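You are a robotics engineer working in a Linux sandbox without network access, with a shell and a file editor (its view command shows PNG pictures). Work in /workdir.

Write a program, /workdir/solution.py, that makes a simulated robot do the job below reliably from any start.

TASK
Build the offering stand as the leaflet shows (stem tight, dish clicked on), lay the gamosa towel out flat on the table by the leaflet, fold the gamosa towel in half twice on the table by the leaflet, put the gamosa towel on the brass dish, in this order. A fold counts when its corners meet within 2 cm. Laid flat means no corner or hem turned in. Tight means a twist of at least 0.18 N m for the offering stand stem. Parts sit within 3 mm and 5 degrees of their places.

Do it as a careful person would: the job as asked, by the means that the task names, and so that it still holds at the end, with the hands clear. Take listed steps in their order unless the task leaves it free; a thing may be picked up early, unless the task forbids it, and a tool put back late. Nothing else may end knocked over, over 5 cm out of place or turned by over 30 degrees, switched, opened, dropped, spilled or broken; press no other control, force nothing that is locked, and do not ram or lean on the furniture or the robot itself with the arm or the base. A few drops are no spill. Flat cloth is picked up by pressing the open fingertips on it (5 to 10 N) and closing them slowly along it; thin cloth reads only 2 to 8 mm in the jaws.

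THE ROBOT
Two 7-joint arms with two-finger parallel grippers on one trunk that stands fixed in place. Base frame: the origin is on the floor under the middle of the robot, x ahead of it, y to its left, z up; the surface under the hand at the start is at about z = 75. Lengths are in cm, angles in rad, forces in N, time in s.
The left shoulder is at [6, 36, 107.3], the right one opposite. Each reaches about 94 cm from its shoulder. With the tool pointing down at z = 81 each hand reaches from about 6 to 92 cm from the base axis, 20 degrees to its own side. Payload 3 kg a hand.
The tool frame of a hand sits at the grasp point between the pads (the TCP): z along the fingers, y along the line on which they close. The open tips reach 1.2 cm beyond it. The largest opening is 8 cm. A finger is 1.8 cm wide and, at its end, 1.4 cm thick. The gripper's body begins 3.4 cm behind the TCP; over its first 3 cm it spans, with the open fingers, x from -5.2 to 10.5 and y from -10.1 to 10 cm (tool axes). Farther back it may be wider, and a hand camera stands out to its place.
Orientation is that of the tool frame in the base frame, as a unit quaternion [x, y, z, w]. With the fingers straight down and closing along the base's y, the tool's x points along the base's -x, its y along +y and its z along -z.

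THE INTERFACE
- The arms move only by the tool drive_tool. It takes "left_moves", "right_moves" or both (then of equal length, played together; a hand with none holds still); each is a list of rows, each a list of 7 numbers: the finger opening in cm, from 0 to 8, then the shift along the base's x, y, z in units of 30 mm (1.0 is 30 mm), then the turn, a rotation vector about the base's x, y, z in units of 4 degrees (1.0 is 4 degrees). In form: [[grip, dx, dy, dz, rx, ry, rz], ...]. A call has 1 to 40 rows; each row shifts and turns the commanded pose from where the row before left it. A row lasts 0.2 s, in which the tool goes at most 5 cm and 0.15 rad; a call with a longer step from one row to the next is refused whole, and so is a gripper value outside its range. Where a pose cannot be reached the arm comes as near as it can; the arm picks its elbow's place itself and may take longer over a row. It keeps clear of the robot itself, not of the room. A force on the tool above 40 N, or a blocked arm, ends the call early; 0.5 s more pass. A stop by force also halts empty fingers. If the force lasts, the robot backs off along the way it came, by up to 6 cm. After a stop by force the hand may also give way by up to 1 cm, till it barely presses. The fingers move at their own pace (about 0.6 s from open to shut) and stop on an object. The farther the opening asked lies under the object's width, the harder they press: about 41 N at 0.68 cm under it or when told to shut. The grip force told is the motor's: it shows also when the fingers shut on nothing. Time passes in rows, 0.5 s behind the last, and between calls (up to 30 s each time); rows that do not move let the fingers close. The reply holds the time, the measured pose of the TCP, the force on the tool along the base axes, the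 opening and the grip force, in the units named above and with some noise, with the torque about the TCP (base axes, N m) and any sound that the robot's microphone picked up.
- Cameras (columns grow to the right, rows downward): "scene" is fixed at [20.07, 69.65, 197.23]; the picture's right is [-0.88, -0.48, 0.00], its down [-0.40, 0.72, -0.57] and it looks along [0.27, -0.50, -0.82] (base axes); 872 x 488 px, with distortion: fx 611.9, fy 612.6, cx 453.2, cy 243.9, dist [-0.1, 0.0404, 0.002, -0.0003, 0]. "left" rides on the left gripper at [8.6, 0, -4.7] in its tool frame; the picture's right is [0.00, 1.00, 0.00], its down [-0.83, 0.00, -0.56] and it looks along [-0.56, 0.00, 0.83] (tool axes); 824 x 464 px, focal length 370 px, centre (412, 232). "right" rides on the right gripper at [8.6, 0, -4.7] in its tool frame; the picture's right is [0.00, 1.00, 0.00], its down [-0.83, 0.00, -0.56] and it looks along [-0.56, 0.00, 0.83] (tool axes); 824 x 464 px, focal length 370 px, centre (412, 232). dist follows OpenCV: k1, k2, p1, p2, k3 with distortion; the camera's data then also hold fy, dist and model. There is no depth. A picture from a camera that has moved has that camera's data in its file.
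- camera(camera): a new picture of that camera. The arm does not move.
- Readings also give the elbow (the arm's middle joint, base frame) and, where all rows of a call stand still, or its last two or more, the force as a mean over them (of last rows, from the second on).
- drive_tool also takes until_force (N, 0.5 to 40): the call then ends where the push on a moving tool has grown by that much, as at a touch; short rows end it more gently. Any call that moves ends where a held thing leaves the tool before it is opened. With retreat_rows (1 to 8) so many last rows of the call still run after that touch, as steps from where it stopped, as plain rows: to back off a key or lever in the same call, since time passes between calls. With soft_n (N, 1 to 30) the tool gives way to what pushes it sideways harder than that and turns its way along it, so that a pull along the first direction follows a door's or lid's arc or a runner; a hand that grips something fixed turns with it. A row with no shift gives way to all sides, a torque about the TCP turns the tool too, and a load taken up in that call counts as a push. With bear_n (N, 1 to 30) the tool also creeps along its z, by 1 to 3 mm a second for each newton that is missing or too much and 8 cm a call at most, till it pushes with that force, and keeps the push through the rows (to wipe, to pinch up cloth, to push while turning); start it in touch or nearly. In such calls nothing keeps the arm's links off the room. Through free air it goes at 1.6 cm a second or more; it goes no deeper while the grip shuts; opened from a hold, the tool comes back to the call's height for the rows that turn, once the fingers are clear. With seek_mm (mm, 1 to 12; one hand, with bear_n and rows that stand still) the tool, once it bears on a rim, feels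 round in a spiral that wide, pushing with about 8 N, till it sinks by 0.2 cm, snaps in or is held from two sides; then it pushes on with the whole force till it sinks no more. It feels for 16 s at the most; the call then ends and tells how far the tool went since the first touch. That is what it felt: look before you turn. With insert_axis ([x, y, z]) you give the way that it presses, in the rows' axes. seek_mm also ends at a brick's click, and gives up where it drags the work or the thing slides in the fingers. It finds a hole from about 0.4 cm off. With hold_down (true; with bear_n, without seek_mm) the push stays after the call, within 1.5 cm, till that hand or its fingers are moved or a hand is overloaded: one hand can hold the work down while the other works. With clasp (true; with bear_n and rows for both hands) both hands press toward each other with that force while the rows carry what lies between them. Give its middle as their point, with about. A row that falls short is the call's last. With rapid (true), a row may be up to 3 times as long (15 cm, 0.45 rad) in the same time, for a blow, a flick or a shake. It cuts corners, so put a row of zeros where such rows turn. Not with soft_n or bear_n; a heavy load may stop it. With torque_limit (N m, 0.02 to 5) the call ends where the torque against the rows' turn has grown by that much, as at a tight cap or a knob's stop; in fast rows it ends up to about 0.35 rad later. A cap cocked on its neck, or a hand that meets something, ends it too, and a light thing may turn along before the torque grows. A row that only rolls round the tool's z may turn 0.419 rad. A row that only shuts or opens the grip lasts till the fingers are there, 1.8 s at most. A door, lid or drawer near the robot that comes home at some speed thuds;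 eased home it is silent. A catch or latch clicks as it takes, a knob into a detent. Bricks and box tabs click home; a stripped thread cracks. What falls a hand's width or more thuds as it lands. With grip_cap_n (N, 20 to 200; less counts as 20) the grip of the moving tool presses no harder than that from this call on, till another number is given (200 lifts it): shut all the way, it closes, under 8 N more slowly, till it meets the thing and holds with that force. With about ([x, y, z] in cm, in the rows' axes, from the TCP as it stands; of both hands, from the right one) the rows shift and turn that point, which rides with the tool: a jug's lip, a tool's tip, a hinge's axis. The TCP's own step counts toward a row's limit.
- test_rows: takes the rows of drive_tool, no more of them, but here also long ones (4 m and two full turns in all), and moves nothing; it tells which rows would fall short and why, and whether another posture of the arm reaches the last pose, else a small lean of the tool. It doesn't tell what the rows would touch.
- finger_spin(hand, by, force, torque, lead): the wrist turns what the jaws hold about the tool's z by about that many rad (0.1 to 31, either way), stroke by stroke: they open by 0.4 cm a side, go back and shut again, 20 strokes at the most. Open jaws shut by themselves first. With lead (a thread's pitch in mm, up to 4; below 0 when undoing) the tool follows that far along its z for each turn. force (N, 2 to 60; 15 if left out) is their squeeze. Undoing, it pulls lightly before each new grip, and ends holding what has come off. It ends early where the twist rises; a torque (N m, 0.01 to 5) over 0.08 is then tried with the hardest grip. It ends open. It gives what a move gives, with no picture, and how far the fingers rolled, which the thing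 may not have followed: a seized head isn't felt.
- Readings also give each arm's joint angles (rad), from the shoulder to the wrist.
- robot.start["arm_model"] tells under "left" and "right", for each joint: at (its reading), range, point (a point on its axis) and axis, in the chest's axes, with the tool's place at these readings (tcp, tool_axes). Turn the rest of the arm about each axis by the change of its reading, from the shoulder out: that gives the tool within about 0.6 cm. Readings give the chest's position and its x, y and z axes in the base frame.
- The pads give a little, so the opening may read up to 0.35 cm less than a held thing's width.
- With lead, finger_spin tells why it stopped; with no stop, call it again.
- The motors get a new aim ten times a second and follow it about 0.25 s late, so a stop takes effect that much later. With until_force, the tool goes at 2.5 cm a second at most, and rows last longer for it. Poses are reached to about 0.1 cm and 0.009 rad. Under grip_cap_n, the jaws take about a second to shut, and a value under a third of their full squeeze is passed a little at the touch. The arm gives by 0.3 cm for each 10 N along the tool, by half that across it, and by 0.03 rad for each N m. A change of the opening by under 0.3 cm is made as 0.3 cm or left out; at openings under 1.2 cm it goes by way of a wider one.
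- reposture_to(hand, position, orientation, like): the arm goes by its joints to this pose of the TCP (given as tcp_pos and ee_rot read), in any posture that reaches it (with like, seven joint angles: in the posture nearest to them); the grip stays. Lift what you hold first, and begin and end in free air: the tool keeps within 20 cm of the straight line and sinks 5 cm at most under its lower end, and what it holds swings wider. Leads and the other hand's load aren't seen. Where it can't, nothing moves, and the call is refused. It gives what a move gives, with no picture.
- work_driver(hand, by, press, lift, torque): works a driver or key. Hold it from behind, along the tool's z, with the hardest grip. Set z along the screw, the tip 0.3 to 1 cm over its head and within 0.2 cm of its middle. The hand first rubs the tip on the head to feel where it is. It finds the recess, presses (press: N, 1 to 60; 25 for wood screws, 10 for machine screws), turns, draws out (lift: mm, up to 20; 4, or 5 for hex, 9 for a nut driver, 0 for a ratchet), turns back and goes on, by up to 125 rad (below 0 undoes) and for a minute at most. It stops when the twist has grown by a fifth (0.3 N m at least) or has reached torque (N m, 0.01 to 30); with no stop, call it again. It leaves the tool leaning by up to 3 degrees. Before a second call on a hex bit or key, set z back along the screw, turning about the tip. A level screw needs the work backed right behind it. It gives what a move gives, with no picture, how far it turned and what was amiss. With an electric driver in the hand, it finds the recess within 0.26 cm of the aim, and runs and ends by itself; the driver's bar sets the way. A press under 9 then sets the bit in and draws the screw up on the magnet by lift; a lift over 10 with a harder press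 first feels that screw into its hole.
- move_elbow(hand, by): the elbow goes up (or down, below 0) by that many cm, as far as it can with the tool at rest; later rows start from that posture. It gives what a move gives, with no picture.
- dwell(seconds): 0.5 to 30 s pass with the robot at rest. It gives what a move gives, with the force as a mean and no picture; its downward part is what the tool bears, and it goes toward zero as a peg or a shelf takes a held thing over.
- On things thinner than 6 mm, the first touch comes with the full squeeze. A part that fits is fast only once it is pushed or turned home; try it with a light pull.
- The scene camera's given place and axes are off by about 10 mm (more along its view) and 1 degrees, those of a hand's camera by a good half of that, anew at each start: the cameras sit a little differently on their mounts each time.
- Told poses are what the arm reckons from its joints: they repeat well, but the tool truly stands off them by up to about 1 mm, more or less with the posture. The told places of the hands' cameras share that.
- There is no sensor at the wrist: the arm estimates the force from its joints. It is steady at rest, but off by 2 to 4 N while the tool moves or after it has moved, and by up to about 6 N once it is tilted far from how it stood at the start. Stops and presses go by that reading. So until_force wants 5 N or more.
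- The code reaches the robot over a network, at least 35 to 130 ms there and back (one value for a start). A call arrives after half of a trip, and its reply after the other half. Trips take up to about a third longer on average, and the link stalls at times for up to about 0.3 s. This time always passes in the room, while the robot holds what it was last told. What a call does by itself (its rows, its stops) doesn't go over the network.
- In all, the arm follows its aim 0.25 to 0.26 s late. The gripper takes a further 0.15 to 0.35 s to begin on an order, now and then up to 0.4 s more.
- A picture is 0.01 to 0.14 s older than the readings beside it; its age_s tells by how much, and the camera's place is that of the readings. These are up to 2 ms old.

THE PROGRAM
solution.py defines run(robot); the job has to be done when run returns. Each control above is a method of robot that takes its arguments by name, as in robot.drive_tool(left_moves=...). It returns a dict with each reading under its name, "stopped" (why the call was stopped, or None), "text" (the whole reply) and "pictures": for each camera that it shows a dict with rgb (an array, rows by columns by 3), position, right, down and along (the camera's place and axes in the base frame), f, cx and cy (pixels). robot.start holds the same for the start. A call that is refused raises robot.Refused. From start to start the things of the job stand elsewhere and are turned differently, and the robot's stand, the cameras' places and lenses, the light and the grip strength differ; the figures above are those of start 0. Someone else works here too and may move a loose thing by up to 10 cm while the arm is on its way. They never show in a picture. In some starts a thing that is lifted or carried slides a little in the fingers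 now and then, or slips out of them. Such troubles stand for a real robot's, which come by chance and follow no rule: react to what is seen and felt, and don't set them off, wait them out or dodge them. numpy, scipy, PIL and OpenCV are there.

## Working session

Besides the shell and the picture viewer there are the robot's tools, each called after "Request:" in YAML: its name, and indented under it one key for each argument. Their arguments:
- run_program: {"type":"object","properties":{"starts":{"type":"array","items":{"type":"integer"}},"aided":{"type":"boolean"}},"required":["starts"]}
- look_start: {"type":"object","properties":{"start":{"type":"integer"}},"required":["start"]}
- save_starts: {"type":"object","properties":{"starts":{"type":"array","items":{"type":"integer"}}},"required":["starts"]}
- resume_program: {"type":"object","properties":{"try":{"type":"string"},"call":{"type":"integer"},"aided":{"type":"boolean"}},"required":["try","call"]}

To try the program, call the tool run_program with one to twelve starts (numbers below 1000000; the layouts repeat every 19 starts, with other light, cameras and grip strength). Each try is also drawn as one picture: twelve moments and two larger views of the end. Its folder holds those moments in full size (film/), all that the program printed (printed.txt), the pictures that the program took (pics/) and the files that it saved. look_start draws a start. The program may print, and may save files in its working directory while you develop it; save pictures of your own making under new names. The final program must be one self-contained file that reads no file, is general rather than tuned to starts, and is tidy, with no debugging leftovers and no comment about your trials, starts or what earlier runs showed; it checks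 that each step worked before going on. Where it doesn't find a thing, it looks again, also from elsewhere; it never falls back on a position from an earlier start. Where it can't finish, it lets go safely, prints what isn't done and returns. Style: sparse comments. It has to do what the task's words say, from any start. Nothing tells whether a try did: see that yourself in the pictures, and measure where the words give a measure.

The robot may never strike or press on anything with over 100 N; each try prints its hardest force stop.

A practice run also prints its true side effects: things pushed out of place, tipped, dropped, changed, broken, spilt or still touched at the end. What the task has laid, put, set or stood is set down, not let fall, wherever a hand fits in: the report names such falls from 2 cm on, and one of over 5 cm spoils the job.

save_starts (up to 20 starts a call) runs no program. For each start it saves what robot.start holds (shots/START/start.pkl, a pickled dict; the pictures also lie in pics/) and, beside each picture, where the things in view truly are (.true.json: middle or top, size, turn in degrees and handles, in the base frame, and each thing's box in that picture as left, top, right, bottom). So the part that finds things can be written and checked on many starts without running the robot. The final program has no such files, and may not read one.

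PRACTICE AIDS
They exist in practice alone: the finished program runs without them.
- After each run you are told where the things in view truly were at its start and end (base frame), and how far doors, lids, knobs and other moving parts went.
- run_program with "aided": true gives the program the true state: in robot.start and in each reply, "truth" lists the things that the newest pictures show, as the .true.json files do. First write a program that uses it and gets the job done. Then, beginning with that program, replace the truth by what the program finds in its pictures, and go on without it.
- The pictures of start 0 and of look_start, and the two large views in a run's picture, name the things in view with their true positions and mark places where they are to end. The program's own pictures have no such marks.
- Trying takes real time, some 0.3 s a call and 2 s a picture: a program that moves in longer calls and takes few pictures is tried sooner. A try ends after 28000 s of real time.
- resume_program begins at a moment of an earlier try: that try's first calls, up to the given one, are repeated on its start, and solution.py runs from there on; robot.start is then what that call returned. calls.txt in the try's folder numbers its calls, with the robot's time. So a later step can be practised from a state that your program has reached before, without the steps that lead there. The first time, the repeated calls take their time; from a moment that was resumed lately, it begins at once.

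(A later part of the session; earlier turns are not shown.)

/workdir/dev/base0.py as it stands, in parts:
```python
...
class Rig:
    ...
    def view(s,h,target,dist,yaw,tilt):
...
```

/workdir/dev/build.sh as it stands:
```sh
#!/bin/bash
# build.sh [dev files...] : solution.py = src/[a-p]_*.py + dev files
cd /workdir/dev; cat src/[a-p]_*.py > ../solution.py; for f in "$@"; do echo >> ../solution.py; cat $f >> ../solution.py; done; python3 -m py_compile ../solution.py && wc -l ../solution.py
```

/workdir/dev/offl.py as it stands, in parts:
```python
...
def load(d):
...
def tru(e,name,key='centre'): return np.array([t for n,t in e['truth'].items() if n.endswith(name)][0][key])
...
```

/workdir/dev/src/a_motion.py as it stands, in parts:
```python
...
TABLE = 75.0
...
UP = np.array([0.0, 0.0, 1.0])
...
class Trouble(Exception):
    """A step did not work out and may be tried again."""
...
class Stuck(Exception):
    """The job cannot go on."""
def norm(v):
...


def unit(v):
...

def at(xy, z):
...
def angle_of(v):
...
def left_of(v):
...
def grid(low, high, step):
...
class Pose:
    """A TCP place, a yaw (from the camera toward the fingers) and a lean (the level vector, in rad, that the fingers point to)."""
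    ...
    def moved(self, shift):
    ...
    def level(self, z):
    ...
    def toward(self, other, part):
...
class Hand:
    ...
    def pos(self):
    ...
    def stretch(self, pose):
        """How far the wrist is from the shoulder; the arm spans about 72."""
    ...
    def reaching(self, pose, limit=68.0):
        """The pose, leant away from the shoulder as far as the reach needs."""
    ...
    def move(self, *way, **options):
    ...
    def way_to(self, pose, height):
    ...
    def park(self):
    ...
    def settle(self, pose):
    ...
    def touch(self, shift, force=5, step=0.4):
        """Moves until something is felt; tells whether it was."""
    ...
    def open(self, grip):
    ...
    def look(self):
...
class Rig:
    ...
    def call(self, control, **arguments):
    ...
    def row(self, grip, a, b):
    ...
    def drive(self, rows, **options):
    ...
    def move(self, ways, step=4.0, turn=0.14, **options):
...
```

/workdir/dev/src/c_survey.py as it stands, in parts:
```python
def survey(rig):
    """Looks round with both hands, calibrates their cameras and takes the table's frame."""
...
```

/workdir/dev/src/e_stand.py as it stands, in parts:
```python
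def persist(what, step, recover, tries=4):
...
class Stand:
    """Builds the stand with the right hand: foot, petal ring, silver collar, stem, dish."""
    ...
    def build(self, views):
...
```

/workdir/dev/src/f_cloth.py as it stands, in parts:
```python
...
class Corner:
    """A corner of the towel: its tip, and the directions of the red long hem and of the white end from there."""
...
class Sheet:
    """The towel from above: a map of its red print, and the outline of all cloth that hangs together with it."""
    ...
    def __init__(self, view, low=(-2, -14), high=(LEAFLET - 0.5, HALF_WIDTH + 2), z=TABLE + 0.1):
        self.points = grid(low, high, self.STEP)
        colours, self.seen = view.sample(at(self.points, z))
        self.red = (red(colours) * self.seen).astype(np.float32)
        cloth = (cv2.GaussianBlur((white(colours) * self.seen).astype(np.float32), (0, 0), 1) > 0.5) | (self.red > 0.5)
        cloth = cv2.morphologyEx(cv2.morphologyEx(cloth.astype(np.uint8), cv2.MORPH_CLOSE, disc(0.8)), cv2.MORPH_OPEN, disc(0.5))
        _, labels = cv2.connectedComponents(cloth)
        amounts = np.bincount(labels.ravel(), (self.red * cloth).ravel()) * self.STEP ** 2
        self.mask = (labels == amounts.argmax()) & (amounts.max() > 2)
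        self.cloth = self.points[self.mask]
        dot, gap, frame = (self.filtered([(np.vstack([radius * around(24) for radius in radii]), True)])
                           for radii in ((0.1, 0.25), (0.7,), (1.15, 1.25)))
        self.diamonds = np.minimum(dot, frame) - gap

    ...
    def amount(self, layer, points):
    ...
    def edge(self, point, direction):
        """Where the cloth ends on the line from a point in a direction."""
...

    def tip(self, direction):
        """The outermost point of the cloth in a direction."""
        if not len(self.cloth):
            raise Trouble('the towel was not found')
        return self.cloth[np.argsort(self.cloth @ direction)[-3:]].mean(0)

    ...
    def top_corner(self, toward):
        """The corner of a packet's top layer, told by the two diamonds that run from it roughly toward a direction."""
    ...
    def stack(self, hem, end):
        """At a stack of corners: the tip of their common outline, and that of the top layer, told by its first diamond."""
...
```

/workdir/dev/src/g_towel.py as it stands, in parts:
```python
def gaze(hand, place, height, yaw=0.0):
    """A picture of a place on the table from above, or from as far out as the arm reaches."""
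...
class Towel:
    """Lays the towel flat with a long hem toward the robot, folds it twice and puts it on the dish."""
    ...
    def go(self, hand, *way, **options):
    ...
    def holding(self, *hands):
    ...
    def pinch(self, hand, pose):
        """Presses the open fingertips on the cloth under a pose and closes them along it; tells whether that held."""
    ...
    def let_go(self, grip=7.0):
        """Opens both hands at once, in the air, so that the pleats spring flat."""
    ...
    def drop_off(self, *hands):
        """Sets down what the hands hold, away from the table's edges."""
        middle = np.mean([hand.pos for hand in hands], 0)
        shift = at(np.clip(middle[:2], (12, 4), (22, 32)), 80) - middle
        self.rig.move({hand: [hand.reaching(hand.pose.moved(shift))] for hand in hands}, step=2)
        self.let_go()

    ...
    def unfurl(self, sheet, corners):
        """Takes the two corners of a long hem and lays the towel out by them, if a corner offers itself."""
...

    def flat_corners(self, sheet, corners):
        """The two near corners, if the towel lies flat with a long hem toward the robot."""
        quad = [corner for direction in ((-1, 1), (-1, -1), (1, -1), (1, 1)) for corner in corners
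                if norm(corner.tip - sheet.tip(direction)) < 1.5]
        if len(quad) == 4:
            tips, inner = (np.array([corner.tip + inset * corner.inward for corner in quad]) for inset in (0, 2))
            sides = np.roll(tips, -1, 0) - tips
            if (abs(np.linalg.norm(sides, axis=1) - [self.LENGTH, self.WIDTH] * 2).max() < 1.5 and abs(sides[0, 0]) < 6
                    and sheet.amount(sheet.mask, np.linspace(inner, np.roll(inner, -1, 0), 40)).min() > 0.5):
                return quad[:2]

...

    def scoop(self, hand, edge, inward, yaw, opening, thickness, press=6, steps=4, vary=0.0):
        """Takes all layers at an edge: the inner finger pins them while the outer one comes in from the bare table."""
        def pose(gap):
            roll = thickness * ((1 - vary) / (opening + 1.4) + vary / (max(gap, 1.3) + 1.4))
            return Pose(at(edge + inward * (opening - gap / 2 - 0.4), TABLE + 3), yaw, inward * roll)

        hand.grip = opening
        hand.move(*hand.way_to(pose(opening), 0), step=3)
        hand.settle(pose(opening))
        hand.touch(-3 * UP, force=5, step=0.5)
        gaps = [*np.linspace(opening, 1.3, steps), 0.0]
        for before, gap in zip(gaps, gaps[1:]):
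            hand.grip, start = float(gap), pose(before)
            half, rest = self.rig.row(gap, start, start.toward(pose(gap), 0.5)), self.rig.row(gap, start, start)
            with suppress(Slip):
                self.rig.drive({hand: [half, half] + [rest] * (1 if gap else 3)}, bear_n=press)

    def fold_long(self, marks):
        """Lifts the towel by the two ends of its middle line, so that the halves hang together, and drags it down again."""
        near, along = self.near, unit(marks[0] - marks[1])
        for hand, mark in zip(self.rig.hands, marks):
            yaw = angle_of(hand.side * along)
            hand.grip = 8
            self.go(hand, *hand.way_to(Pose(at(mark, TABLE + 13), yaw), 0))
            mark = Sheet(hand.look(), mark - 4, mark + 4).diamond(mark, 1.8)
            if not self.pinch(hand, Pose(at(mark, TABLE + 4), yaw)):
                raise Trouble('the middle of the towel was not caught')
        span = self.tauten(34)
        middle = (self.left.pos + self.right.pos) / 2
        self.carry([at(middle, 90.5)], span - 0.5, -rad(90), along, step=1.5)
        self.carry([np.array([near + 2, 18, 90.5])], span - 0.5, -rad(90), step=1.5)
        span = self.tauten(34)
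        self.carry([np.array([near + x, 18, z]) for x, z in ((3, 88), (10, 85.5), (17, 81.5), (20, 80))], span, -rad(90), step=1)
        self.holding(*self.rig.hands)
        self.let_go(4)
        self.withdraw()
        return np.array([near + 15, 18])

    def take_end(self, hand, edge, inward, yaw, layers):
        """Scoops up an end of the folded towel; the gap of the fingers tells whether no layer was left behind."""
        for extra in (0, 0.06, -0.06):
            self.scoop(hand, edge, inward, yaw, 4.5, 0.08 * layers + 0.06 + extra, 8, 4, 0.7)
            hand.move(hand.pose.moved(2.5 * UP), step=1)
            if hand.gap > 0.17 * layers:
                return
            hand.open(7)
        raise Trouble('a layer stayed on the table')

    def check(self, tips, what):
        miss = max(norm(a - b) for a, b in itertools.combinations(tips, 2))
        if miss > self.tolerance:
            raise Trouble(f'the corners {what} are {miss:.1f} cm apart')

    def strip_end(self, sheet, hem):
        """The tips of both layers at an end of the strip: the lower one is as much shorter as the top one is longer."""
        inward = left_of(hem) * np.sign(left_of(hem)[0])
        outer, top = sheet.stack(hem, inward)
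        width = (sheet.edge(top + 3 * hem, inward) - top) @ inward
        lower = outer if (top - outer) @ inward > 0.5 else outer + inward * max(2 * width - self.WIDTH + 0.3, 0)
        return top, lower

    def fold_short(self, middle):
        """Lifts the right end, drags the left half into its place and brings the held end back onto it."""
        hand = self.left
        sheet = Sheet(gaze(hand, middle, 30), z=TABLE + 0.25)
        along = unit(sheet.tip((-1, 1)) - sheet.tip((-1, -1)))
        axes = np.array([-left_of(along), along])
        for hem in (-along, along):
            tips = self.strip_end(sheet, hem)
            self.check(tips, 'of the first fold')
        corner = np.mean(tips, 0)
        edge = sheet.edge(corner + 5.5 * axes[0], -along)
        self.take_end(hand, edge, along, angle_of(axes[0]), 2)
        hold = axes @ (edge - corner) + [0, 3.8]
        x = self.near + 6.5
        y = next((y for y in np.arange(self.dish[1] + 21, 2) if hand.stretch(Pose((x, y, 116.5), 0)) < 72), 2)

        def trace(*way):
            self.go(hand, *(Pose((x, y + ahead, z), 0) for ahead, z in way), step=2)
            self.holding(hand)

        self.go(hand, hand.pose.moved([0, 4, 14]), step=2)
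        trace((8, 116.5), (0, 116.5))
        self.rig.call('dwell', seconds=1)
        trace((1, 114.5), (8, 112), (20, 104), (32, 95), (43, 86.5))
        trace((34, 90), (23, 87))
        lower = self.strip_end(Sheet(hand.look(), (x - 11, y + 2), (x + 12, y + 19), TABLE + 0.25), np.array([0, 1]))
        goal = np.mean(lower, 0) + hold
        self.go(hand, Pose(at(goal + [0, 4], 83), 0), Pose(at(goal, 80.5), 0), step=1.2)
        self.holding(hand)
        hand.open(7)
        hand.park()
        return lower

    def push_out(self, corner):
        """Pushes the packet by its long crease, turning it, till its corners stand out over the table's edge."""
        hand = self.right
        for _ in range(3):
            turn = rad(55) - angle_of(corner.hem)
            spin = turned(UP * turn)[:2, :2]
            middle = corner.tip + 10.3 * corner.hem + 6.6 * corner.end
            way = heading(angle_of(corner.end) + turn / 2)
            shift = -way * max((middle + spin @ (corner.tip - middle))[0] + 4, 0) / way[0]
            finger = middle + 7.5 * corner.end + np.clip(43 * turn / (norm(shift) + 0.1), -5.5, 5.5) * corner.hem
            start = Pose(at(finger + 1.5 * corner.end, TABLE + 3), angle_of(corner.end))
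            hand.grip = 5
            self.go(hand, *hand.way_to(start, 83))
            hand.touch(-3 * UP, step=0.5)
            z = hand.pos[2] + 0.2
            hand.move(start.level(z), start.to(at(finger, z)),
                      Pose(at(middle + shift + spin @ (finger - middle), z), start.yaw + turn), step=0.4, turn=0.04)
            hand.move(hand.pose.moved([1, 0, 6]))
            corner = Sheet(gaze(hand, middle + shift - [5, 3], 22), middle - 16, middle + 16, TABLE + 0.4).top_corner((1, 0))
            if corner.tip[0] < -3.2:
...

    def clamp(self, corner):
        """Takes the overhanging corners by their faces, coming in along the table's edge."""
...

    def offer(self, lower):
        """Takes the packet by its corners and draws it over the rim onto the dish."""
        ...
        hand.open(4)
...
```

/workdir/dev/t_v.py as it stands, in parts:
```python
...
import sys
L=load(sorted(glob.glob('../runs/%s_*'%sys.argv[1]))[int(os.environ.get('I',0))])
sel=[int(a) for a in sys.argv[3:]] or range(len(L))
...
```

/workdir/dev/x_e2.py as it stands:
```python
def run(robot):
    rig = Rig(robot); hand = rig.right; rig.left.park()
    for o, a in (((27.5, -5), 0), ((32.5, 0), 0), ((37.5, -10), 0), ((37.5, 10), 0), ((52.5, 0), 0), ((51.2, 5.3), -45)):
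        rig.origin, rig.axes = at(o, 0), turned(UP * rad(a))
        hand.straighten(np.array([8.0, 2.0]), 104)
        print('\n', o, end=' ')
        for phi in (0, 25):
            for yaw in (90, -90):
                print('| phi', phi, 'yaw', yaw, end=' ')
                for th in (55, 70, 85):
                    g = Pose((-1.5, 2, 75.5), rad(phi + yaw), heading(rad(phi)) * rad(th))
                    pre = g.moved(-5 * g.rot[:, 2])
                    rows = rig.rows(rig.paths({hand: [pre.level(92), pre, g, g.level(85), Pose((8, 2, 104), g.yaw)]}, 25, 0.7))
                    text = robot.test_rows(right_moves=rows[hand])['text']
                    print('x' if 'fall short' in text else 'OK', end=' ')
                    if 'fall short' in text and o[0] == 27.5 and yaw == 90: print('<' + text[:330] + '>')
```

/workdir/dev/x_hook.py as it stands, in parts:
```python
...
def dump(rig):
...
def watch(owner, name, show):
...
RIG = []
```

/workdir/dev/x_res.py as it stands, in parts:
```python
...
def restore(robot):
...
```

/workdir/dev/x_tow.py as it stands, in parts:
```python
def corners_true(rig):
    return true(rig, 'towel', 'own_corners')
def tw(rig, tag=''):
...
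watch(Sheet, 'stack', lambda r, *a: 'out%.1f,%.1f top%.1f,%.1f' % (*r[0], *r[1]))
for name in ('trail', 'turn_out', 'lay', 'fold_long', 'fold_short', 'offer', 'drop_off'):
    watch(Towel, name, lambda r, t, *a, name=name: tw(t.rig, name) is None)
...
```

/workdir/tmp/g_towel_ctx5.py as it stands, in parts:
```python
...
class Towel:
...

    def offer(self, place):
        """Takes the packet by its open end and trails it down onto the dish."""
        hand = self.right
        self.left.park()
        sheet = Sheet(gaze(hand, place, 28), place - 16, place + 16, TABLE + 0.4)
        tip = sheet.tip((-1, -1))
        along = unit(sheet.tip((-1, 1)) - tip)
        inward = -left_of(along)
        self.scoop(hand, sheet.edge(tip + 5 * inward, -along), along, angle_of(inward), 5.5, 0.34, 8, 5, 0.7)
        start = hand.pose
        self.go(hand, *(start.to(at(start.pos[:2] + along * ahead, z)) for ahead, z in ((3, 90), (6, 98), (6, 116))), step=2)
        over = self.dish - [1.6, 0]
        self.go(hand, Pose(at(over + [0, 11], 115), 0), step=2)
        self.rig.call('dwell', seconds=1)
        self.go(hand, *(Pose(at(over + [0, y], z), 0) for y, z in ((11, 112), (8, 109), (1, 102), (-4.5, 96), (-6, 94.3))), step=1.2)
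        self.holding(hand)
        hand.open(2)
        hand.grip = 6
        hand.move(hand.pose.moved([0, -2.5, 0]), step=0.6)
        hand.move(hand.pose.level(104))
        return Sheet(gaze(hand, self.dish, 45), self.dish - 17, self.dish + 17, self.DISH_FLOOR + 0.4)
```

Request:
resume_program:
  try: "086_start100"
  call: 330
  aided: true

```text
start 100: the program ran to its end; ended at 586 s after 29 calls; force stops 0; side effects: none; picture: runs/088_start100/film.png
truly, at the start (base frame, cm): offering stand foot middle [61.0, -39.9, 80.3], turned -91.0 degrees; petal ring middle [43.5, -27.0, 75.6], turned 20.0 degrees; silver collar middle [43.2, -37.3, 76.0], turned -3.0 degrees; offering stand stem middle [45.6, -47.0, 77.5], turned -105.0 degrees; brass dish middle [59.0, -14.0, 76.7], turned -90.0 degrees; gamosa towel middle [52.5, 16.8, 76.9], its own corners [[46.2, 20.7, 76.1], [46.1, 7.8, 78.3], [55.0, 2.1, 76.1], [58.4, 21.9, 75.1]], 28% lying open; table by the leaflet top [59.5, -10.0, 75.0], turned -90.0 degrees; brass dish top [59.0, -14.0, 76.5], turned -90.0 degrees
truly, at the end (base frame, cm): offering stand foot middle [61.0, -40.3, 80.3], turned -83.0 degrees; brass dish middle [61.0, -40.3, 91.7], turned -123.0 degrees; gamosa towel middle [44.6, 0.3, 75.5], its own corners [[34.8, -6.1, 75.0], [35.2, -5.9, 74.9], [34.0, -4.0, 74.6], [34.3, -5.8, 75.2]], 27% lying open; table by the leaflet top [59.5, -10.0, 75.0], turned -90.0 degrees; brass dish top [61.0, -40.3, 91.5], turned -123.0 degrees; offering stand leaflet middle [85.0, -10.0, 88.3], turned -90.0 degrees
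tc5.1,-1.4@92:1.54 
 W6 [21.  4. 78.] 5.5,-1.3,75.2 5.7,-1.0,75.2 3.7,0.1,75.1 4.9,-1.3,75.4 0.26 77.8  SPREAD 2.3/2.3 tc-2.9,3.4@62:1.58 
 W14 [13.  0. 78.] -2.7,3.4,75.0 -2.3,3.6,74.9 -3.5,5.5,74.6 -3.2,3.7,75.2 0.27 78.0  SPREAD 2.2/2.3 tc-3.0,3.3@63:1.60 
 W22 [13.  0. 78.] -2.7,3.4,75.0 -2.3,3.6,74.9 -3.5,5.5,74.6 -3.2,3.7,75.2 0.27 78.0  SPREAD 2.2/2.3 tc-3.0,3.3@63:1.59 TROUBLE the packet did not slide to the edge

 W28  -2.7,3.4,75.0 -2.3,3.6,74.9 -3.5,5.5,74.6 -3.2,3.7,75.2 0.27 78.0  SPREAD 2.2/2.3
```

```bash
cd /workdir/dev; S=.55 python3 t_v.py 088 4
```

```text
(no output)
```

View /workdir/tmp/a.png

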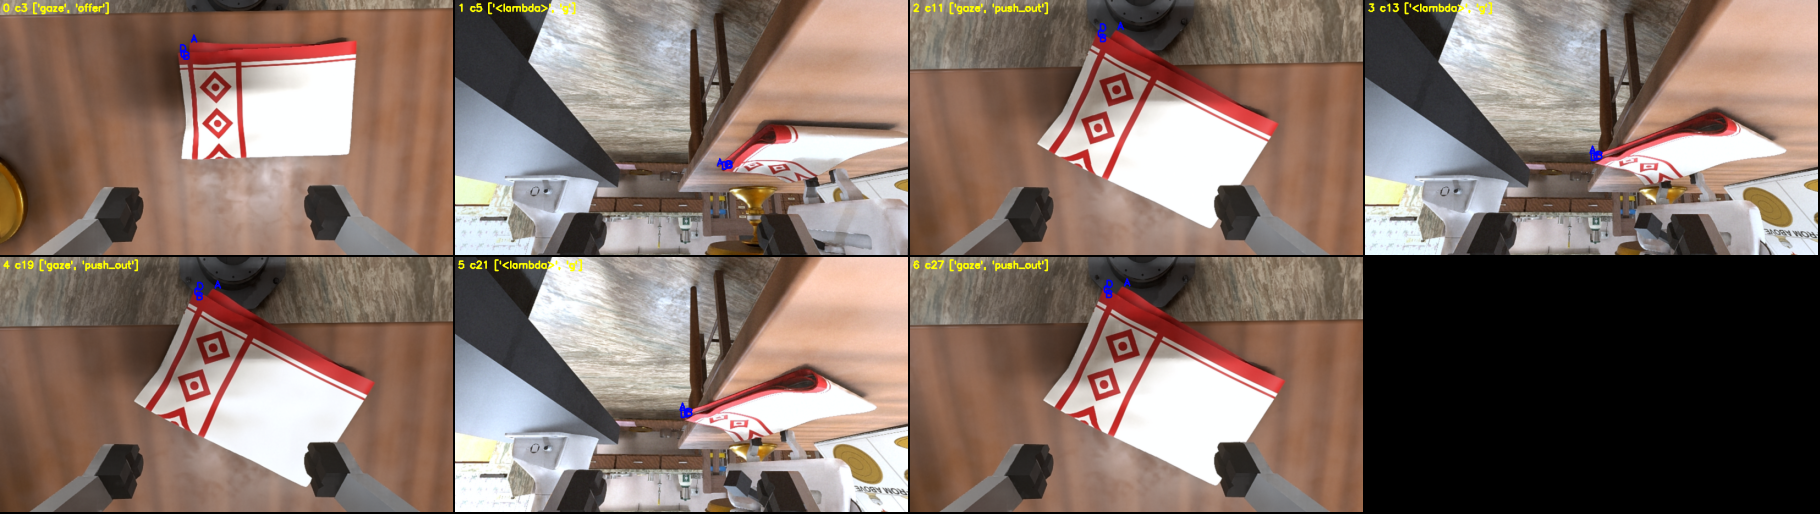

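```bash
cd /workdir/dev; sed -i 's/finger = middle + 7.5 \* corner.end/finger = middle + 6.6 * corner.end/; s/start = Pose(at(finger + 1.5 \* corner.end/start = Pose(at(finger + 2.5 * corner.end/; s/hand.move(start.level(z), start.to(at(finger, z)),/hand.move(start.level(z), start.to(at(finger + 0.5 * corner.end, z)),/' src/g_towel.py; ./build.sh x_hook.py x_res.py x_tow.py x_e1.py
```

```text
1600 ../solution.py
```

Request:
resume_program:
  try: "086_start100"
  call: 330
  aided: true

```text
start 100: the program ran to its end; ended at 606 s after 35 calls; force stops 0; side effects: none; picture: runs/089_start100/film.png
truly, at the start (base frame, cm): offering stand foot middle [61.0, -39.9, 80.3], turned -91.0 degrees; petal ring middle [43.5, -27.0, 75.6], turned 20.0 degrees; silver collar middle [43.2, -37.3, 76.0], turned -3.0 degrees; offering stand stem middle [45.6, -47.0, 77.5], turned -105.0 degrees; brass dish middle [59.0, -14.0, 76.7], turned -90.0 degrees; gamosa towel middle [52.5, 16.8, 76.9], its own corners [[46.2, 20.7, 76.1], [46.1, 7.8, 78.3], [55.0, 2.1, 76.1], [58.4, 21.9, 75.1]], 28% lying open; table by the leaflet top [59.5, -10.0, 75.0], turned -90.0 degrees; brass dish top [59.0, -14.0, 76.5], turned -90.0 degrees
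truly, at the end (base frame, cm): offering stand foot middle [61.0, -40.3, 80.3], turned -83.0 degrees; petal ring middle [60.9, -40.3, 82.0], turned 30.0 degrees; silver collar middle [60.9, -40.3, 83.6], turned 5.0 degrees; offering stand stem middle [61.0, -40.3, 87.9], turned -123.0 degrees; brass dish middle [61.0, -40.3, 91.7], turned -123.0 degrees; gamosa towel middle [59.4, -41.3, 92.1], its own corners [[59.9, -52.8, 92.0], [60.3, -52.9, 91.8], [57.9, -52.8, 91.7], [59.4, -53.0, 92.2]], 27% lying open; table by the leaflet top [59.5, -10.0, 75.0], turned -90.0 degrees; brass dish top [61.0, -40.3, 91.5], turned -123.0 degrees; offering stand leaflet middle [85.0, -10.0, 88.3], turned -90.0 degrees
tc5.1,-1.4@92:1.54 
 W6 [21.  4. 78.] 5.5,-1.3,75.2 5.7,-1.0,75.2 3.7,0.1,75.1 4.9,-1.3,75.4 0.26 77.8  SPREAD 2.3/2.3 tc-3.7,4.2@61:1.57 
 W15 under -3.5,4.2,76.4 -2.9,4.4,76.2 -4.2,6.1,75.7 -4.0,4.5,76.7 0.27 78.0  SPREAD 2.1/2.2 c0.43 
 W20 clamp -2.6,4.6,78.8 -2.0,4.6,78.4 -3.3,6.5,78.0 -3.0,4.9,79.2 0.26 79.2  SPREAD 2.3/2.3 
 W23 [ 12.   5. 101.] 11.9,5.0,102.8 11.9,4.9,102.6 10.2,6.4,102.5 12.1,5.5,103.5 0.1 103.5  SPREAD 2.3/2.3 
 W26 [ 24.  -5. 113.] 23.4,-4.8,114.6 23.8,-4.9,114.4 22.1,-6.4,114.2 23.0,-4.6,115.3 0.1 115.3  SPREAD 2.3/2.3 
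 W29 [ 24. -39.  96.] 23.3,-40.0,97.3 23.9,-40.0,96.8 21.6,-40.7,96.7 23.0,-40.0,97.9 0.25 97.9  SPREAD 2.4/2.4 tc22.2,-43.6@123:1.62 out21.4,-44.3 top22.2,-43.5 
 W34 offer 22.4,-43.3,92.0 22.8,-43.4,91.8 20.4,-43.3,91.7 21.9,-43.5,92.2 0.27 94.6  SPREAD 2.4/2.4
```

```bash
cd /workdir/dev; S=.55 python3 t_v.py 089 4
```

```text
(no output)
```

View /workdir/tmp/a.png

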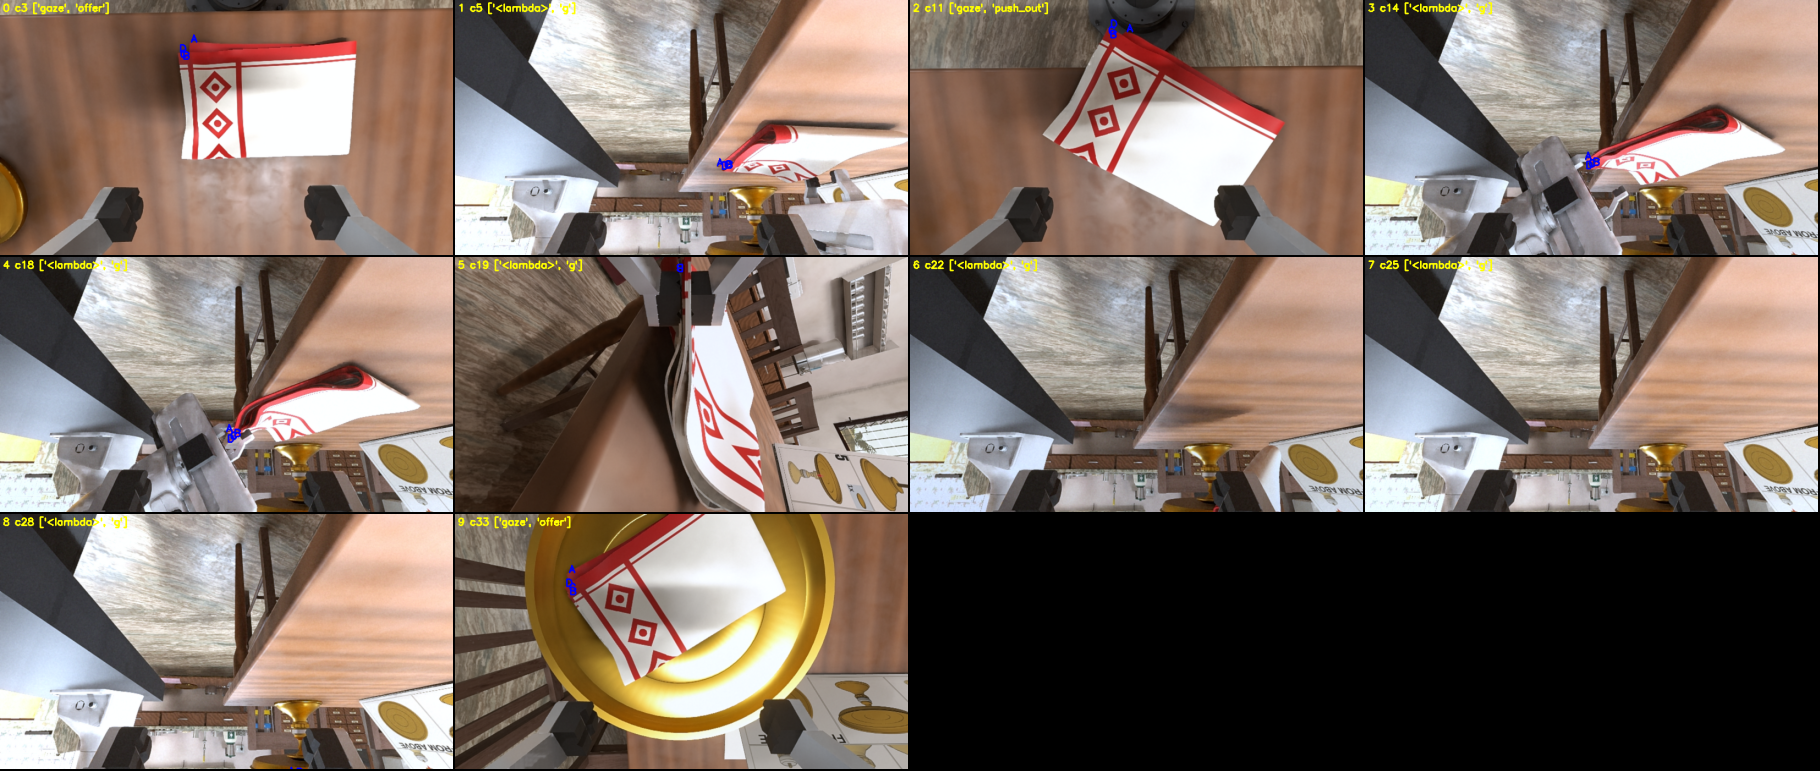

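```bash
cd /workdir/dev; cat offl.py; cat > t_w.py <<'EOF'
exec(open('offl.py').read())
def ends(run,i,box,hems):
    L=load(sorted(glob.glob('../runs/%s_*'%run))[0]); e=L[i]; k=tru(e,'towel','own_corners')
    s=Sheet(e['view'],*box,z=TABLE+.25); print(run,i,'eye',e['view'].eye.round(1),k[:,:2].round(1).tolist())
    for hem in hems:
        hem=np.array(hem); inward=np.array([1.,0]); outer,top=s.stack(hem,inward)
        print('  outer',outer.round(2),'top',top.round(2),[round(float((s.edge(top+d*hem,inward)-top)@inward),2) for d in (2,4,6)], 'hem',[round(float((s.edge(top+d*hem+3*inward,-inward))@inward),2) for d in (1,2,4,6)])
ends('086',0,(),[(0,-1.),(0,1.)]); ends('085',5,(),[(0,-1.),(0,1.)]); ends('083',0,(),[(0,-1.),(0,1.)]); ends('086',1,((-1,-8),(22,9)),[(0,1.)]); ends('083',1,((-1,-8),(22,9)),[(0,1.)])
EOF
python3 t_w.py
```

```text
import pickle,sys,time,glob,json,os
SRC='/workdir/dev/src/'
exec(''.join(open(f).read() for f in sorted(glob.glob(SRC+'[a-p]_*.py'))))
np.set_printoptions(precision=2,suppress=True,linewidth=200)
class Fake:
    start={}
def fake_rig(): return Rig(Fake())
def put(rig,h,pos,rot): rig.state={**rig.state,h+'_tcp_pos':pos,h+'_ee_rot':Rotation.from_matrix(rot).as_quat()}
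def mont(ims,cols,out='/workdir/tmp/a.png'):
    H=max(i.shape[0] for i in ims); W=max(i.shape[1] for i in ims); L=[]
    for i in ims:
        b=np.zeros((H+2,W+2,3),np.uint8); b[:i.shape[0],:i.shape[1]]=i if i.ndim==3 else i[...,None]; L.append(b)
    while len(L)%cols: L.append(L[0]*0)
    cv2.imwrite(out,np.vstack([np.hstack(L[i:i+cols]) for i in range(0,len(L),cols)])[...,::-1])
def load(d):
    L=pickle.load(open(d+'/log.pkl','rb'))
    for e in L:
        v=View.__new__(View); v.__dict__.update(e['view']); v.raw=cv2.imdecode(e['png'],1); v.rebalance(e['balance']); e['view']=v
    return L
def tru(e,name,key='centre'): return np.array([t for n,t in e['truth'].items() if n.endswith(name)][0][key])
def u8(a): return np.clip(a,0,255).astype(np.uint8)
def draw(s,views,z=75.1,corners=None,extra=()):
    c,ok=views[0].sample(at(s.points,z)); a=u8(c*(.5+.5*ok[...,None])).copy()
    cs,_=cv2.findContours(s.mask.astype(np.uint8),cv2.RETR_LIST,cv2.CHAIN_APPROX_NONE); cv2.drawContours(a,cs,-1,(0,200,0),1)
    P=lambda p: tuple(int(round(x)) for x in ((p[:2]-s.points[0,0])/s.STEP)[::-1])
    for k in (s.corners(.2) if corners is None else corners):
        cv2.line(a,P(k.tip),P(k.tip+4*k.hem),(0,0,255),1); cv2.line(a,P(k.tip),P(k.tip+3*k.end),(0,255,255),1)
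        cv2.putText(a,'%.2f%s'%(k.score,'?RL'[k.side]),P(k.tip-2*k.inward),0,.45,(255,255,0),1)
    for p in extra: cv2.circle(a,P(p),2,(255,0,255),-1)
    return a
def oldview(f):
    j=json.load(open(f.replace('.png','.json'))); j['rgb']=cv2.imread(f)[...,::-1]; rig=fake_rig(); rig.adopt_frame(np.array([42.5,0]),0)
    rig.left.balance=np.array([1,1,1.06]); return View(j,rig.left)
086 0 eye [ 19.6  17.8 104.4] [[14.2, -2.5], [14.0, 38.5], [13.3, 38.9], [13.3, -2.2]]
  outer [13.25 39.  ] top [13.45 39.  ] [13.17, 13.17, 13.3] hem [13.25, 13.38, 13.38, 13.5]
  outer [13.5 -2.5] top [13.6 -2.4] [13.02, 13.02, 13.02] hem [13.38, 13.5, 13.5, 13.38]
085 5 eye [ 16.6  17.7 106.3] [[14.2, -2.5], [14.0, 38.5], [13.3, 38.9], [13.3, -2.2]]
  outer [13.38 39.  ] top [13.58 38.9 ] [13.17, 13.17, 13.3] hem [13.38, 13.38, 13.5, 13.5]
  outer [13.5 -2.5] top [13.6 -2.4] [13.15, 13.15, 13.15] hem [13.5, 13.5, 13.62, 13.5]
083 0 eye [ 11.1  18.9 104.5] [[4.4, -1.4], [6.4, 39.7], [6.3, 39.8], [5.0, -0.3]]
  outer [ 6.25 40.12] top [ 6.25 39.92] [13.12, 13.0, 12.88] hem [6.25, 6.12, 6.12, 6.12]
  outer [ 4.38 -1.95] top [ 4.48 -1.55] [12.9, 13.02, 13.21] hem [4.38, 4.38, 4.5, 4.5]
086 1 eye [ 1.3 13.  91. ] [[5.7, 11.8], [5.7, -0.9], [3.7, 0.1], [5.4, 10.8]]
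  outer [ 3.88 -1.  ] top [ 5.58 -0.9 ] [12.8, 12.65, 12.66] hem [3.88, 3.88, 3.88, 4.0]
083 1 eye [ 0.4 13.  91.1] [[5.7, 12.6], [3.8, 0.1], [2.9, 0.8], [5.3, 12.8]]
  outer [ 3.   -0.25] top [ 3.9  -0.25] [12.72, 12.6, 12.6] hem [3.0, 3.0, 3.0, 3.12]
```

```bash
cd /workdir/dev; python3 - <<'EOF'
s=open('src/g_towel.py').read()
def rep(a,b,n=1):
    global s
    assert s.count(a)>=1,a
    s=s.replace(a,b)
i=s.index('    def flat_corners('); j=s.index('    def scoop(')
s=s[:i]+'''    def flat_tips(self, sheet, corners):
        """The four tips from near left round to far left, if the towel lies flat with a long hem toward the robot."""
        quad = [corner for direction in ((-1, 1), (-1, -1), (1, -1), (1, 1)) for corner in corners
                if norm(corner.tip - sheet.tip(direction)) < 1.5]
        if len(quad) == 4:
            tips, inner = (np.array([corner.tip + inset * corner.inward for corner in quad]) for inset in (0, 2))
            sides = np.roll(tips, -1, 0) - tips
            if (abs(np.linalg.norm(sides, axis=1) - [self.LENGTH, self.WIDTH] * 2).max() < 1.5 and abs(sides[0, 0]) < 6
                    and sheet.amount(sheet.mask, np.linspace(inner, np.roll(inner, -1, 0), 40)).min() > 0.5):
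                return list(tips)

    def spread(self):
        for _ in range(10):
            try:
                sheet = Sheet(gaze(self.left, np.array([self.near + 13, 17]), 46))
                corners = sheet.corners()
                tips = self.flat_tips(sheet, corners)
                if tips:
                    return tips
                self.unfurl(sheet, corners)
            except Trouble as trouble:
                print(f'Could not lay the towel flat: {trouble}.')
                self.recover()
        raise Stuck('lay the towel flat')

    def recover(self):
        holders = [hand for hand in self.rig.hands if hand.grip == 0 and hand.gap > 0.08]
        with suppress(Trouble):
            if self.right in holders and norm(self.right.pos[:2] - self.dish) < 14:
                self.go(self.right, Pose(at(self.dish, self.DISH_FLOOR + 4), self.right.pose.yaw), step=2)
            elif holders and max(hand.pos[2] for hand in holders) > TABLE + 6:
                self.drop_off(*holders)
        self.let_go()
        for hand in self.rig.hands[::-1]:
            hand.park()

'''+s[j:]
rep("self.rig.move({hand: [hand.reaching(hand.pose.moved(shift))] for hand in hands}, step=2)",
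    "self.rig.move({hand: [hand.reaching(Pose(hand.pos + shift * [1, 1, down], hand.pose.yaw)) for down in (0.5, 1)] for hand in hands}, step=2)")
rep('''    def fold_long(self, marks):
        """Lifts the towel by the two ends of its middle line, so that the halves hang together, and drags it down again."""
        near, along = self.near, unit(marks[0] - marks[1])
        for hand, mark in zip(self.rig.hands, marks):
            yaw = angle_of(hand.side * along)
''','''    def fold_long(self, tips):
        """Lifts the towel by the two ends of its middle line, so that the halves hang together, and drags it down again.

        The near half comes to lie on top and slides out a little on the way, so it is given less.
        """
        ends = (tips[0] + tips[3]) / 2, (tips[1] + tips[2]) / 2
        near, along = self.near, unit(ends[0] - ends[1])
        for hand, end, less in zip(self.rig.hands, ends, (0.75, 0.4)):
            mark, yaw = end - hand.side * Corner.DIAMOND[0] * along, angle_of(hand.side * along)
''')
rep("if not self.pinch(hand, Pose(at(mark, TABLE + 4), yaw)):","if not self.pinch(hand, Pose(at(mark + less * left_of(along), TABLE + 4), yaw)):")
rep("((3, 88), (10, 85.5), (17, 81.5), (20, 80))","((3, 88), (9.5, 85.5), (16, 81.5), (18.5, 80))")
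rep("return np.array([near + 15, 18])","return np.array([near + 14, 18])")
i=s.index('    def strip_end('); j=s.index('    def push_out(')
s=s[:i]+'''    def strip_end(self, sheet, hem):
        """The tips of both layers at an end of the strip; a hidden one is as much shorter as the top one is longer."""
        inward = left_of(hem) * np.sign(left_of(hem)[0])
        outer, top = sheet.stack(hem, inward)
        crease = sheet.raised(sheet.edge(top + 3 * hem, inward), TABLE + 1)
        hidden = 2 * max((crease - outer) @ inward - 12.75, 0) * ((top - outer) @ inward < 0.5)
        return top, outer + hidden * inward

    def fold_short(self, middle):
        """Lifts the right end, drags the left half into its place and brings the held end back onto it."""
        hand = self.left
        sheet = Sheet(gaze(hand, middle, 30), z=TABLE + 0.25)
        along = unit(sheet.tip((-1, 1)) - sheet.tip((-1, -1)))
        axes = np.array([-left_of(along), along])
        for hem in (-along, along):
            held = self.strip_end(sheet, hem)
            self.check(held, 'of the first fold')
        corner = np.mean(held, 0)
        edge = sheet.edge(corner + 5.7 * axes[0], -along)
        self.take_end(hand, edge, along)
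        x = 12.5
        y = next((y for y in np.arange(self.dish[1] + 21, -4) if hand.stretch(Pose((x, y, 116.5), 0)) < 72), -4)

        def trace(*way):
            self.go(hand, *(Pose((x, y + ahead, z), 0) for ahead, z in way), step=2)
            self.holding(hand)

        self.go(hand, hand.pose.moved([0, 4, 14]), step=2)
        trace((8, 116.5), (0, 116.5))
        self.rig.call('dwell', seconds=1)
        trace((1, 114.5), (8, 112), (20, 104), (32, 95), (43, 86.5), (34, 90), (23, 87))
        upper, bottom = self.strip_end(Sheet(hand.look(), (x - 11, y + 2), (x + 12, y + 19), TABLE + 0.25), np.array([0, 1]))
        lower = [upper, bottom + [0, 0.9]]
        goal = np.mean(lower, 0) + axes @ (edge - corner) + [-0.2, 4.1]
        self.go(hand, Pose(at(goal + [0, 4], 83), 0), Pose(at(goal, 80.5), 0), step=1.2)
        self.holding(hand)
        hand.open(7)
        place = goal + [1, 6]
        top = Sheet(gaze(hand, place, 26), place - 16, place + 16, TABLE + 0.4).top_corner((1, 0)).tip
        self.check([*lower, top, top + axes @ (held[1] - held[0])], 'of the second fold')
        hand.park()
        return place

'''+s[j:]
i=s.index('    def take_end('); j=s.index('    def check(')
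s=s[:i]+'''    def take_end(self, hand, edge, inward):
        """Scoops up an end of the strip; the gap of the fingers tells whether both layers came."""
        for thickness in (0.22, 0.28, 0.16):
            self.scoop(hand, edge, inward, thickness)
            hand.move(hand.pose.moved(2.5 * UP), step=1)
            if hand.gap > 0.34:
                return
            hand.open(7)
        raise Trouble('a layer stayed on the table')

'''+s[j:]
i=s.index('    def scoop('); j=s.index('    def fold_long(')
s=s[:i]+'''    def scoop(self, hand, edge, inward, thickness):
        """Takes all layers at an edge: the inner finger pins them while the outer one comes in from the bare table."""
        def pose(gap):
            roll = thickness * (0.05 + 0.7 / (max(gap, 1.3) + 1.4))
            return Pose(at(edge + inward * (4.1 - gap / 2), TABLE + 3), angle_of(inward) - math.pi / 2, inward * roll)

        hand.grip = 4.5
        hand.move(*hand.way_to(pose(hand.grip), 0), step=3)
        hand.settle(pose(hand.grip))
        hand.touch(-3 * UP, force=5, step=0.5)
        for gap in (3.4, 2.35, 1.3, 0.0):
            start, hand.grip = pose(hand.grip), gap
            half, rest = self.rig.row(gap, start, start.toward(pose(gap), 0.5)), self.rig.row(gap, start, start)
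            with suppress(Slip):
                self.rig.drive({hand: [half, half] + [rest] * (1 if gap else 3)}, bear_n=8)

'''+s[j:]
i=s.index('    def offer(')
s=s[:i]+'''    def offer(self, place):
        """Takes the packet by its corners and draws it over the rim onto the dish."""
        hand = self.right
        sheet = Sheet(gaze(hand, place - [2, 5], 26), place - 16, place + 16, TABLE + 0.4)
        self.clamp(self.push_out(sheet.top_corner((1, 0))))
        start, (x, y) = hand.pose, self.dish + [1.5, 0]
        self.go(hand, start.moved([2, 0, 7]), Pose((12, start.pos[1], 101), start.yaw),
                Pose((x, y + 26, 113), math.pi), step=1.5, turn=0.1)
        self.holding(hand)
        self.go(hand, *(Pose((x, y + ahead, z), math.pi, (0, rad(lean)))
                        for ahead, z, lean in ((12, 111, 0), (1.5, 103.5, 10), (-7.5, 95.5, 20))), step=1.2)
        self.holding(hand)
        hand.open(4)
        hand.move(hand.pose.moved([0, -3, 4]), hand.pose.level(106), step=1.5)
        sheet = Sheet(gaze(hand, self.dish, 45), self.dish - 17, self.dish + 17, self.DISH_FLOOR + 0.4)
        corner = sheet.top_corner((1, 1))
        if norm(corner.tip + 10.3 * corner.hem + 6.6 * corner.end - self.dish) > 6:
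            raise Trouble('the packet is not in the middle of the dish')

    def serve(self):
        """Folds are undone and made anew if their corners miss, with more patience at first than later."""
        for self.tolerance in (1.8, 1.9, 2.0, 2.5, 4.0):
            try:
                return self.offer(self.fold_short(self.fold_long(self.spread())))
            except Trouble as trouble:
                print(f'Starting over with the towel: {trouble}.')
                self.recover()
        raise Stuck('fold the towel and put it on the dish')
'''
open('src/g_towel.py','w').write(s)
s=open('src/f_cloth.py').read()
rep("        self.points = grid(low, high, self.STEP)\n","        self.points, self.eye, self.z = grid(low, high, self.STEP), view.eye, z\n")
rep('''    def tip(self, direction):''','''    def raised(self, point, z):
        """Where a point of the map is if it truly lies at another height."""
        return self.eye[:2] + (point - self.eye[:2]) * (self.eye[2] - z) / (self.eye[2] - self.z)

    def tip(self, direction):''')
open('src/f_cloth.py','w').write(s)
open('src/h_run.py','w').write('''

def run(robot):
    rig = Rig(robot)
    try:
        views = persist('find the table', lambda: survey(rig), lambda: [hand.park() for hand in rig.hands], 3)
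        stand = Stand(rig)
        stand.build(views)
        rig.right.park()
        Towel(rig, stand.dish.place).serve()
    except (Stuck, Trouble) as step:
        print(f'Not done: {step}, and what follows it.')
    for hand in rig.hands:
        with suppress(Trouble):
            hand.open(8)
            hand.park()
''')
EOF
cat > x_full.py <<'EOF'
_run = run; _R = Rig.__init__
def _ri(self, robot): _R(self, robot); RIG[:] = [self]
Rig.__init__ = _ri
watch(Stand, 'build', lambda r, s, *a: 'BUILT %d %s' % (CALLS[0], (s.rig.origin[:2].round(2).tolist(), round(angle_of(s.rig.axes[:, 0]), 4), s.dish.place.round(2).tolist())))
def run(robot):
    try: _run(robot)
    finally: dump(RIG[0])
EOF
sed -i 's/^    def check(self, tips, what):/    def check(self, tips, what):/' src/g_towel.py
cat >> x_tow.py <<'EOF'
_chk = Towel.check
def _check(self, tips, what):
    print('chk%.1f' % max(norm(a - b) for a, b in itertools.combinations(tips, 2)), end=' ')
    if 'second' in what: tw(self.rig, 'packet')
    return _chk(self, tips, what)
Towel.check = _check
watch(Towel, 'strip_end', lambda r, t, s, hem: t.left.pos[2] < 90 and tw(t.rig, 'landed') is None and '')
EOF
sed -i "s/'fold_long', 'fold_short', 'offer'/'fold_long', 'offer'/" x_tow.py
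cat > x_e1.py <<'EOF'
def run(robot):
    rig, dish = restore(robot); t = Towel(rig, dish); t.tolerance = 9
    try:
        t.fold_short(t.fold_long(t.spread()))
    except Trouble as e: print('TROUBLE', e); tw(rig)
    finally: dump(rig)
EOF
./build.sh x_hook.py x_res.py x_tow.py x_e1.py
```

```text
1639 ../solution.py
```

Request:
resume_program:
  try: "061_start100"
  call: 262
  aided: true

```text
start 100: the program ran to its end; ended at 527 s after 50 calls; force stops 0; side effects: xo towel is still touched; picture: runs/090_start100/film.png
truly, at the start (base frame, cm): offering stand foot middle [61.0, -39.9, 80.3], turned -91.0 degrees; petal ring middle [43.5, -27.0, 75.6], turned 20.0 degrees; silver collar middle [43.2, -37.3, 76.0], turned -3.0 degrees; offering stand stem middle [45.6, -47.0, 77.5], turned -105.0 degrees; brass dish middle [59.0, -14.0, 76.7], turned -90.0 degrees; gamosa towel middle [52.5, 16.8, 76.9], its own corners [[46.2, 20.7, 76.1], [46.1, 7.8, 78.3], [55.0, 2.1, 76.1], [58.4, 21.9, 75.1]], 28% lying open; table by the leaflet top [59.5, -10.0, 75.0], turned -90.0 degrees; brass dish top [59.0, -14.0, 76.5], turned -90.0 degrees
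truly, at the end (base frame, cm): offering stand foot middle [61.0, -40.3, 80.3], turned -83.0 degrees; brass dish middle [61.0, -40.3, 91.7], turned -123.0 degrees; gamosa towel middle [49.9, 3.6, 78.0], its own corners [[46.1, 0.9, 85.9], [45.2, -10.7, 75.6], [41.6, -9.4, 75.1], [45.3, 0.5, 87.1]], 32% lying open; table by the leaflet top [59.5, -10.0, 75.0], turned -90.0 degrees; brass dish top [61.0, -40.3, 91.5], turned -123.0 degrees; offering stand leaflet middle [85.0, -10.0, 88.3], turned -90.0 degrees
<2.4,-3.0L37:0.93 3.8,38.5R-43:0.92 30.1,36.9L-137:0.85 28.9,-4.2R135:0.83> dia[ 0.1 -0.1] p0.22 dia[0.1  0.15] p0.22 T34.2 f10.1 T34.2 f8.2 
 W31 fold_long 12.5,-2.7,75.1 12.6,38.4,75.1 12.1,38.7,75.8 11.7,-2.4,75.3 0.51 76.7  PAIRS 0.9 0.9 out12.0,38.8 top12.1,38.8 low12.7,38.8 chk0.5 out11.7,-2.7 top11.9,-2.5 low12.4,-2.7 chk0.5 s0.70 g0.68 TROUBLE the top corner does not lie flat

 W49  8.6,10.4,85.9 7.7,-1.2,75.6 4.1,0.1,75.1 7.8,10.0,87.1 0.32 88.4  PAIRS 1.5 3.9
```

```bash
cd /workdir/dev; python3 t_z.py 090 2 3:8,-6,28,42,75.25 4:0,-5,24,12,75.25; cp ../tmp/a.png ../tmp/b.png; S=.9 python3 t_v.py 090 2 3 4; python3 - <<'EOF'
import cv2,numpy as np
a=cv2.imread('/workdir/tmp/a.png'); b=cv2.imread('/workdir/tmp/b.png'); W=max(a.shape[1],b.shape[1])
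cv2.imwrite('/workdir/tmp/a.png',np.vstack([np.pad(i,((0,0),(0,W-i.shape[1]),(0,0))) for i in (a,b)]))
EOF
```

```text
(no output)
```

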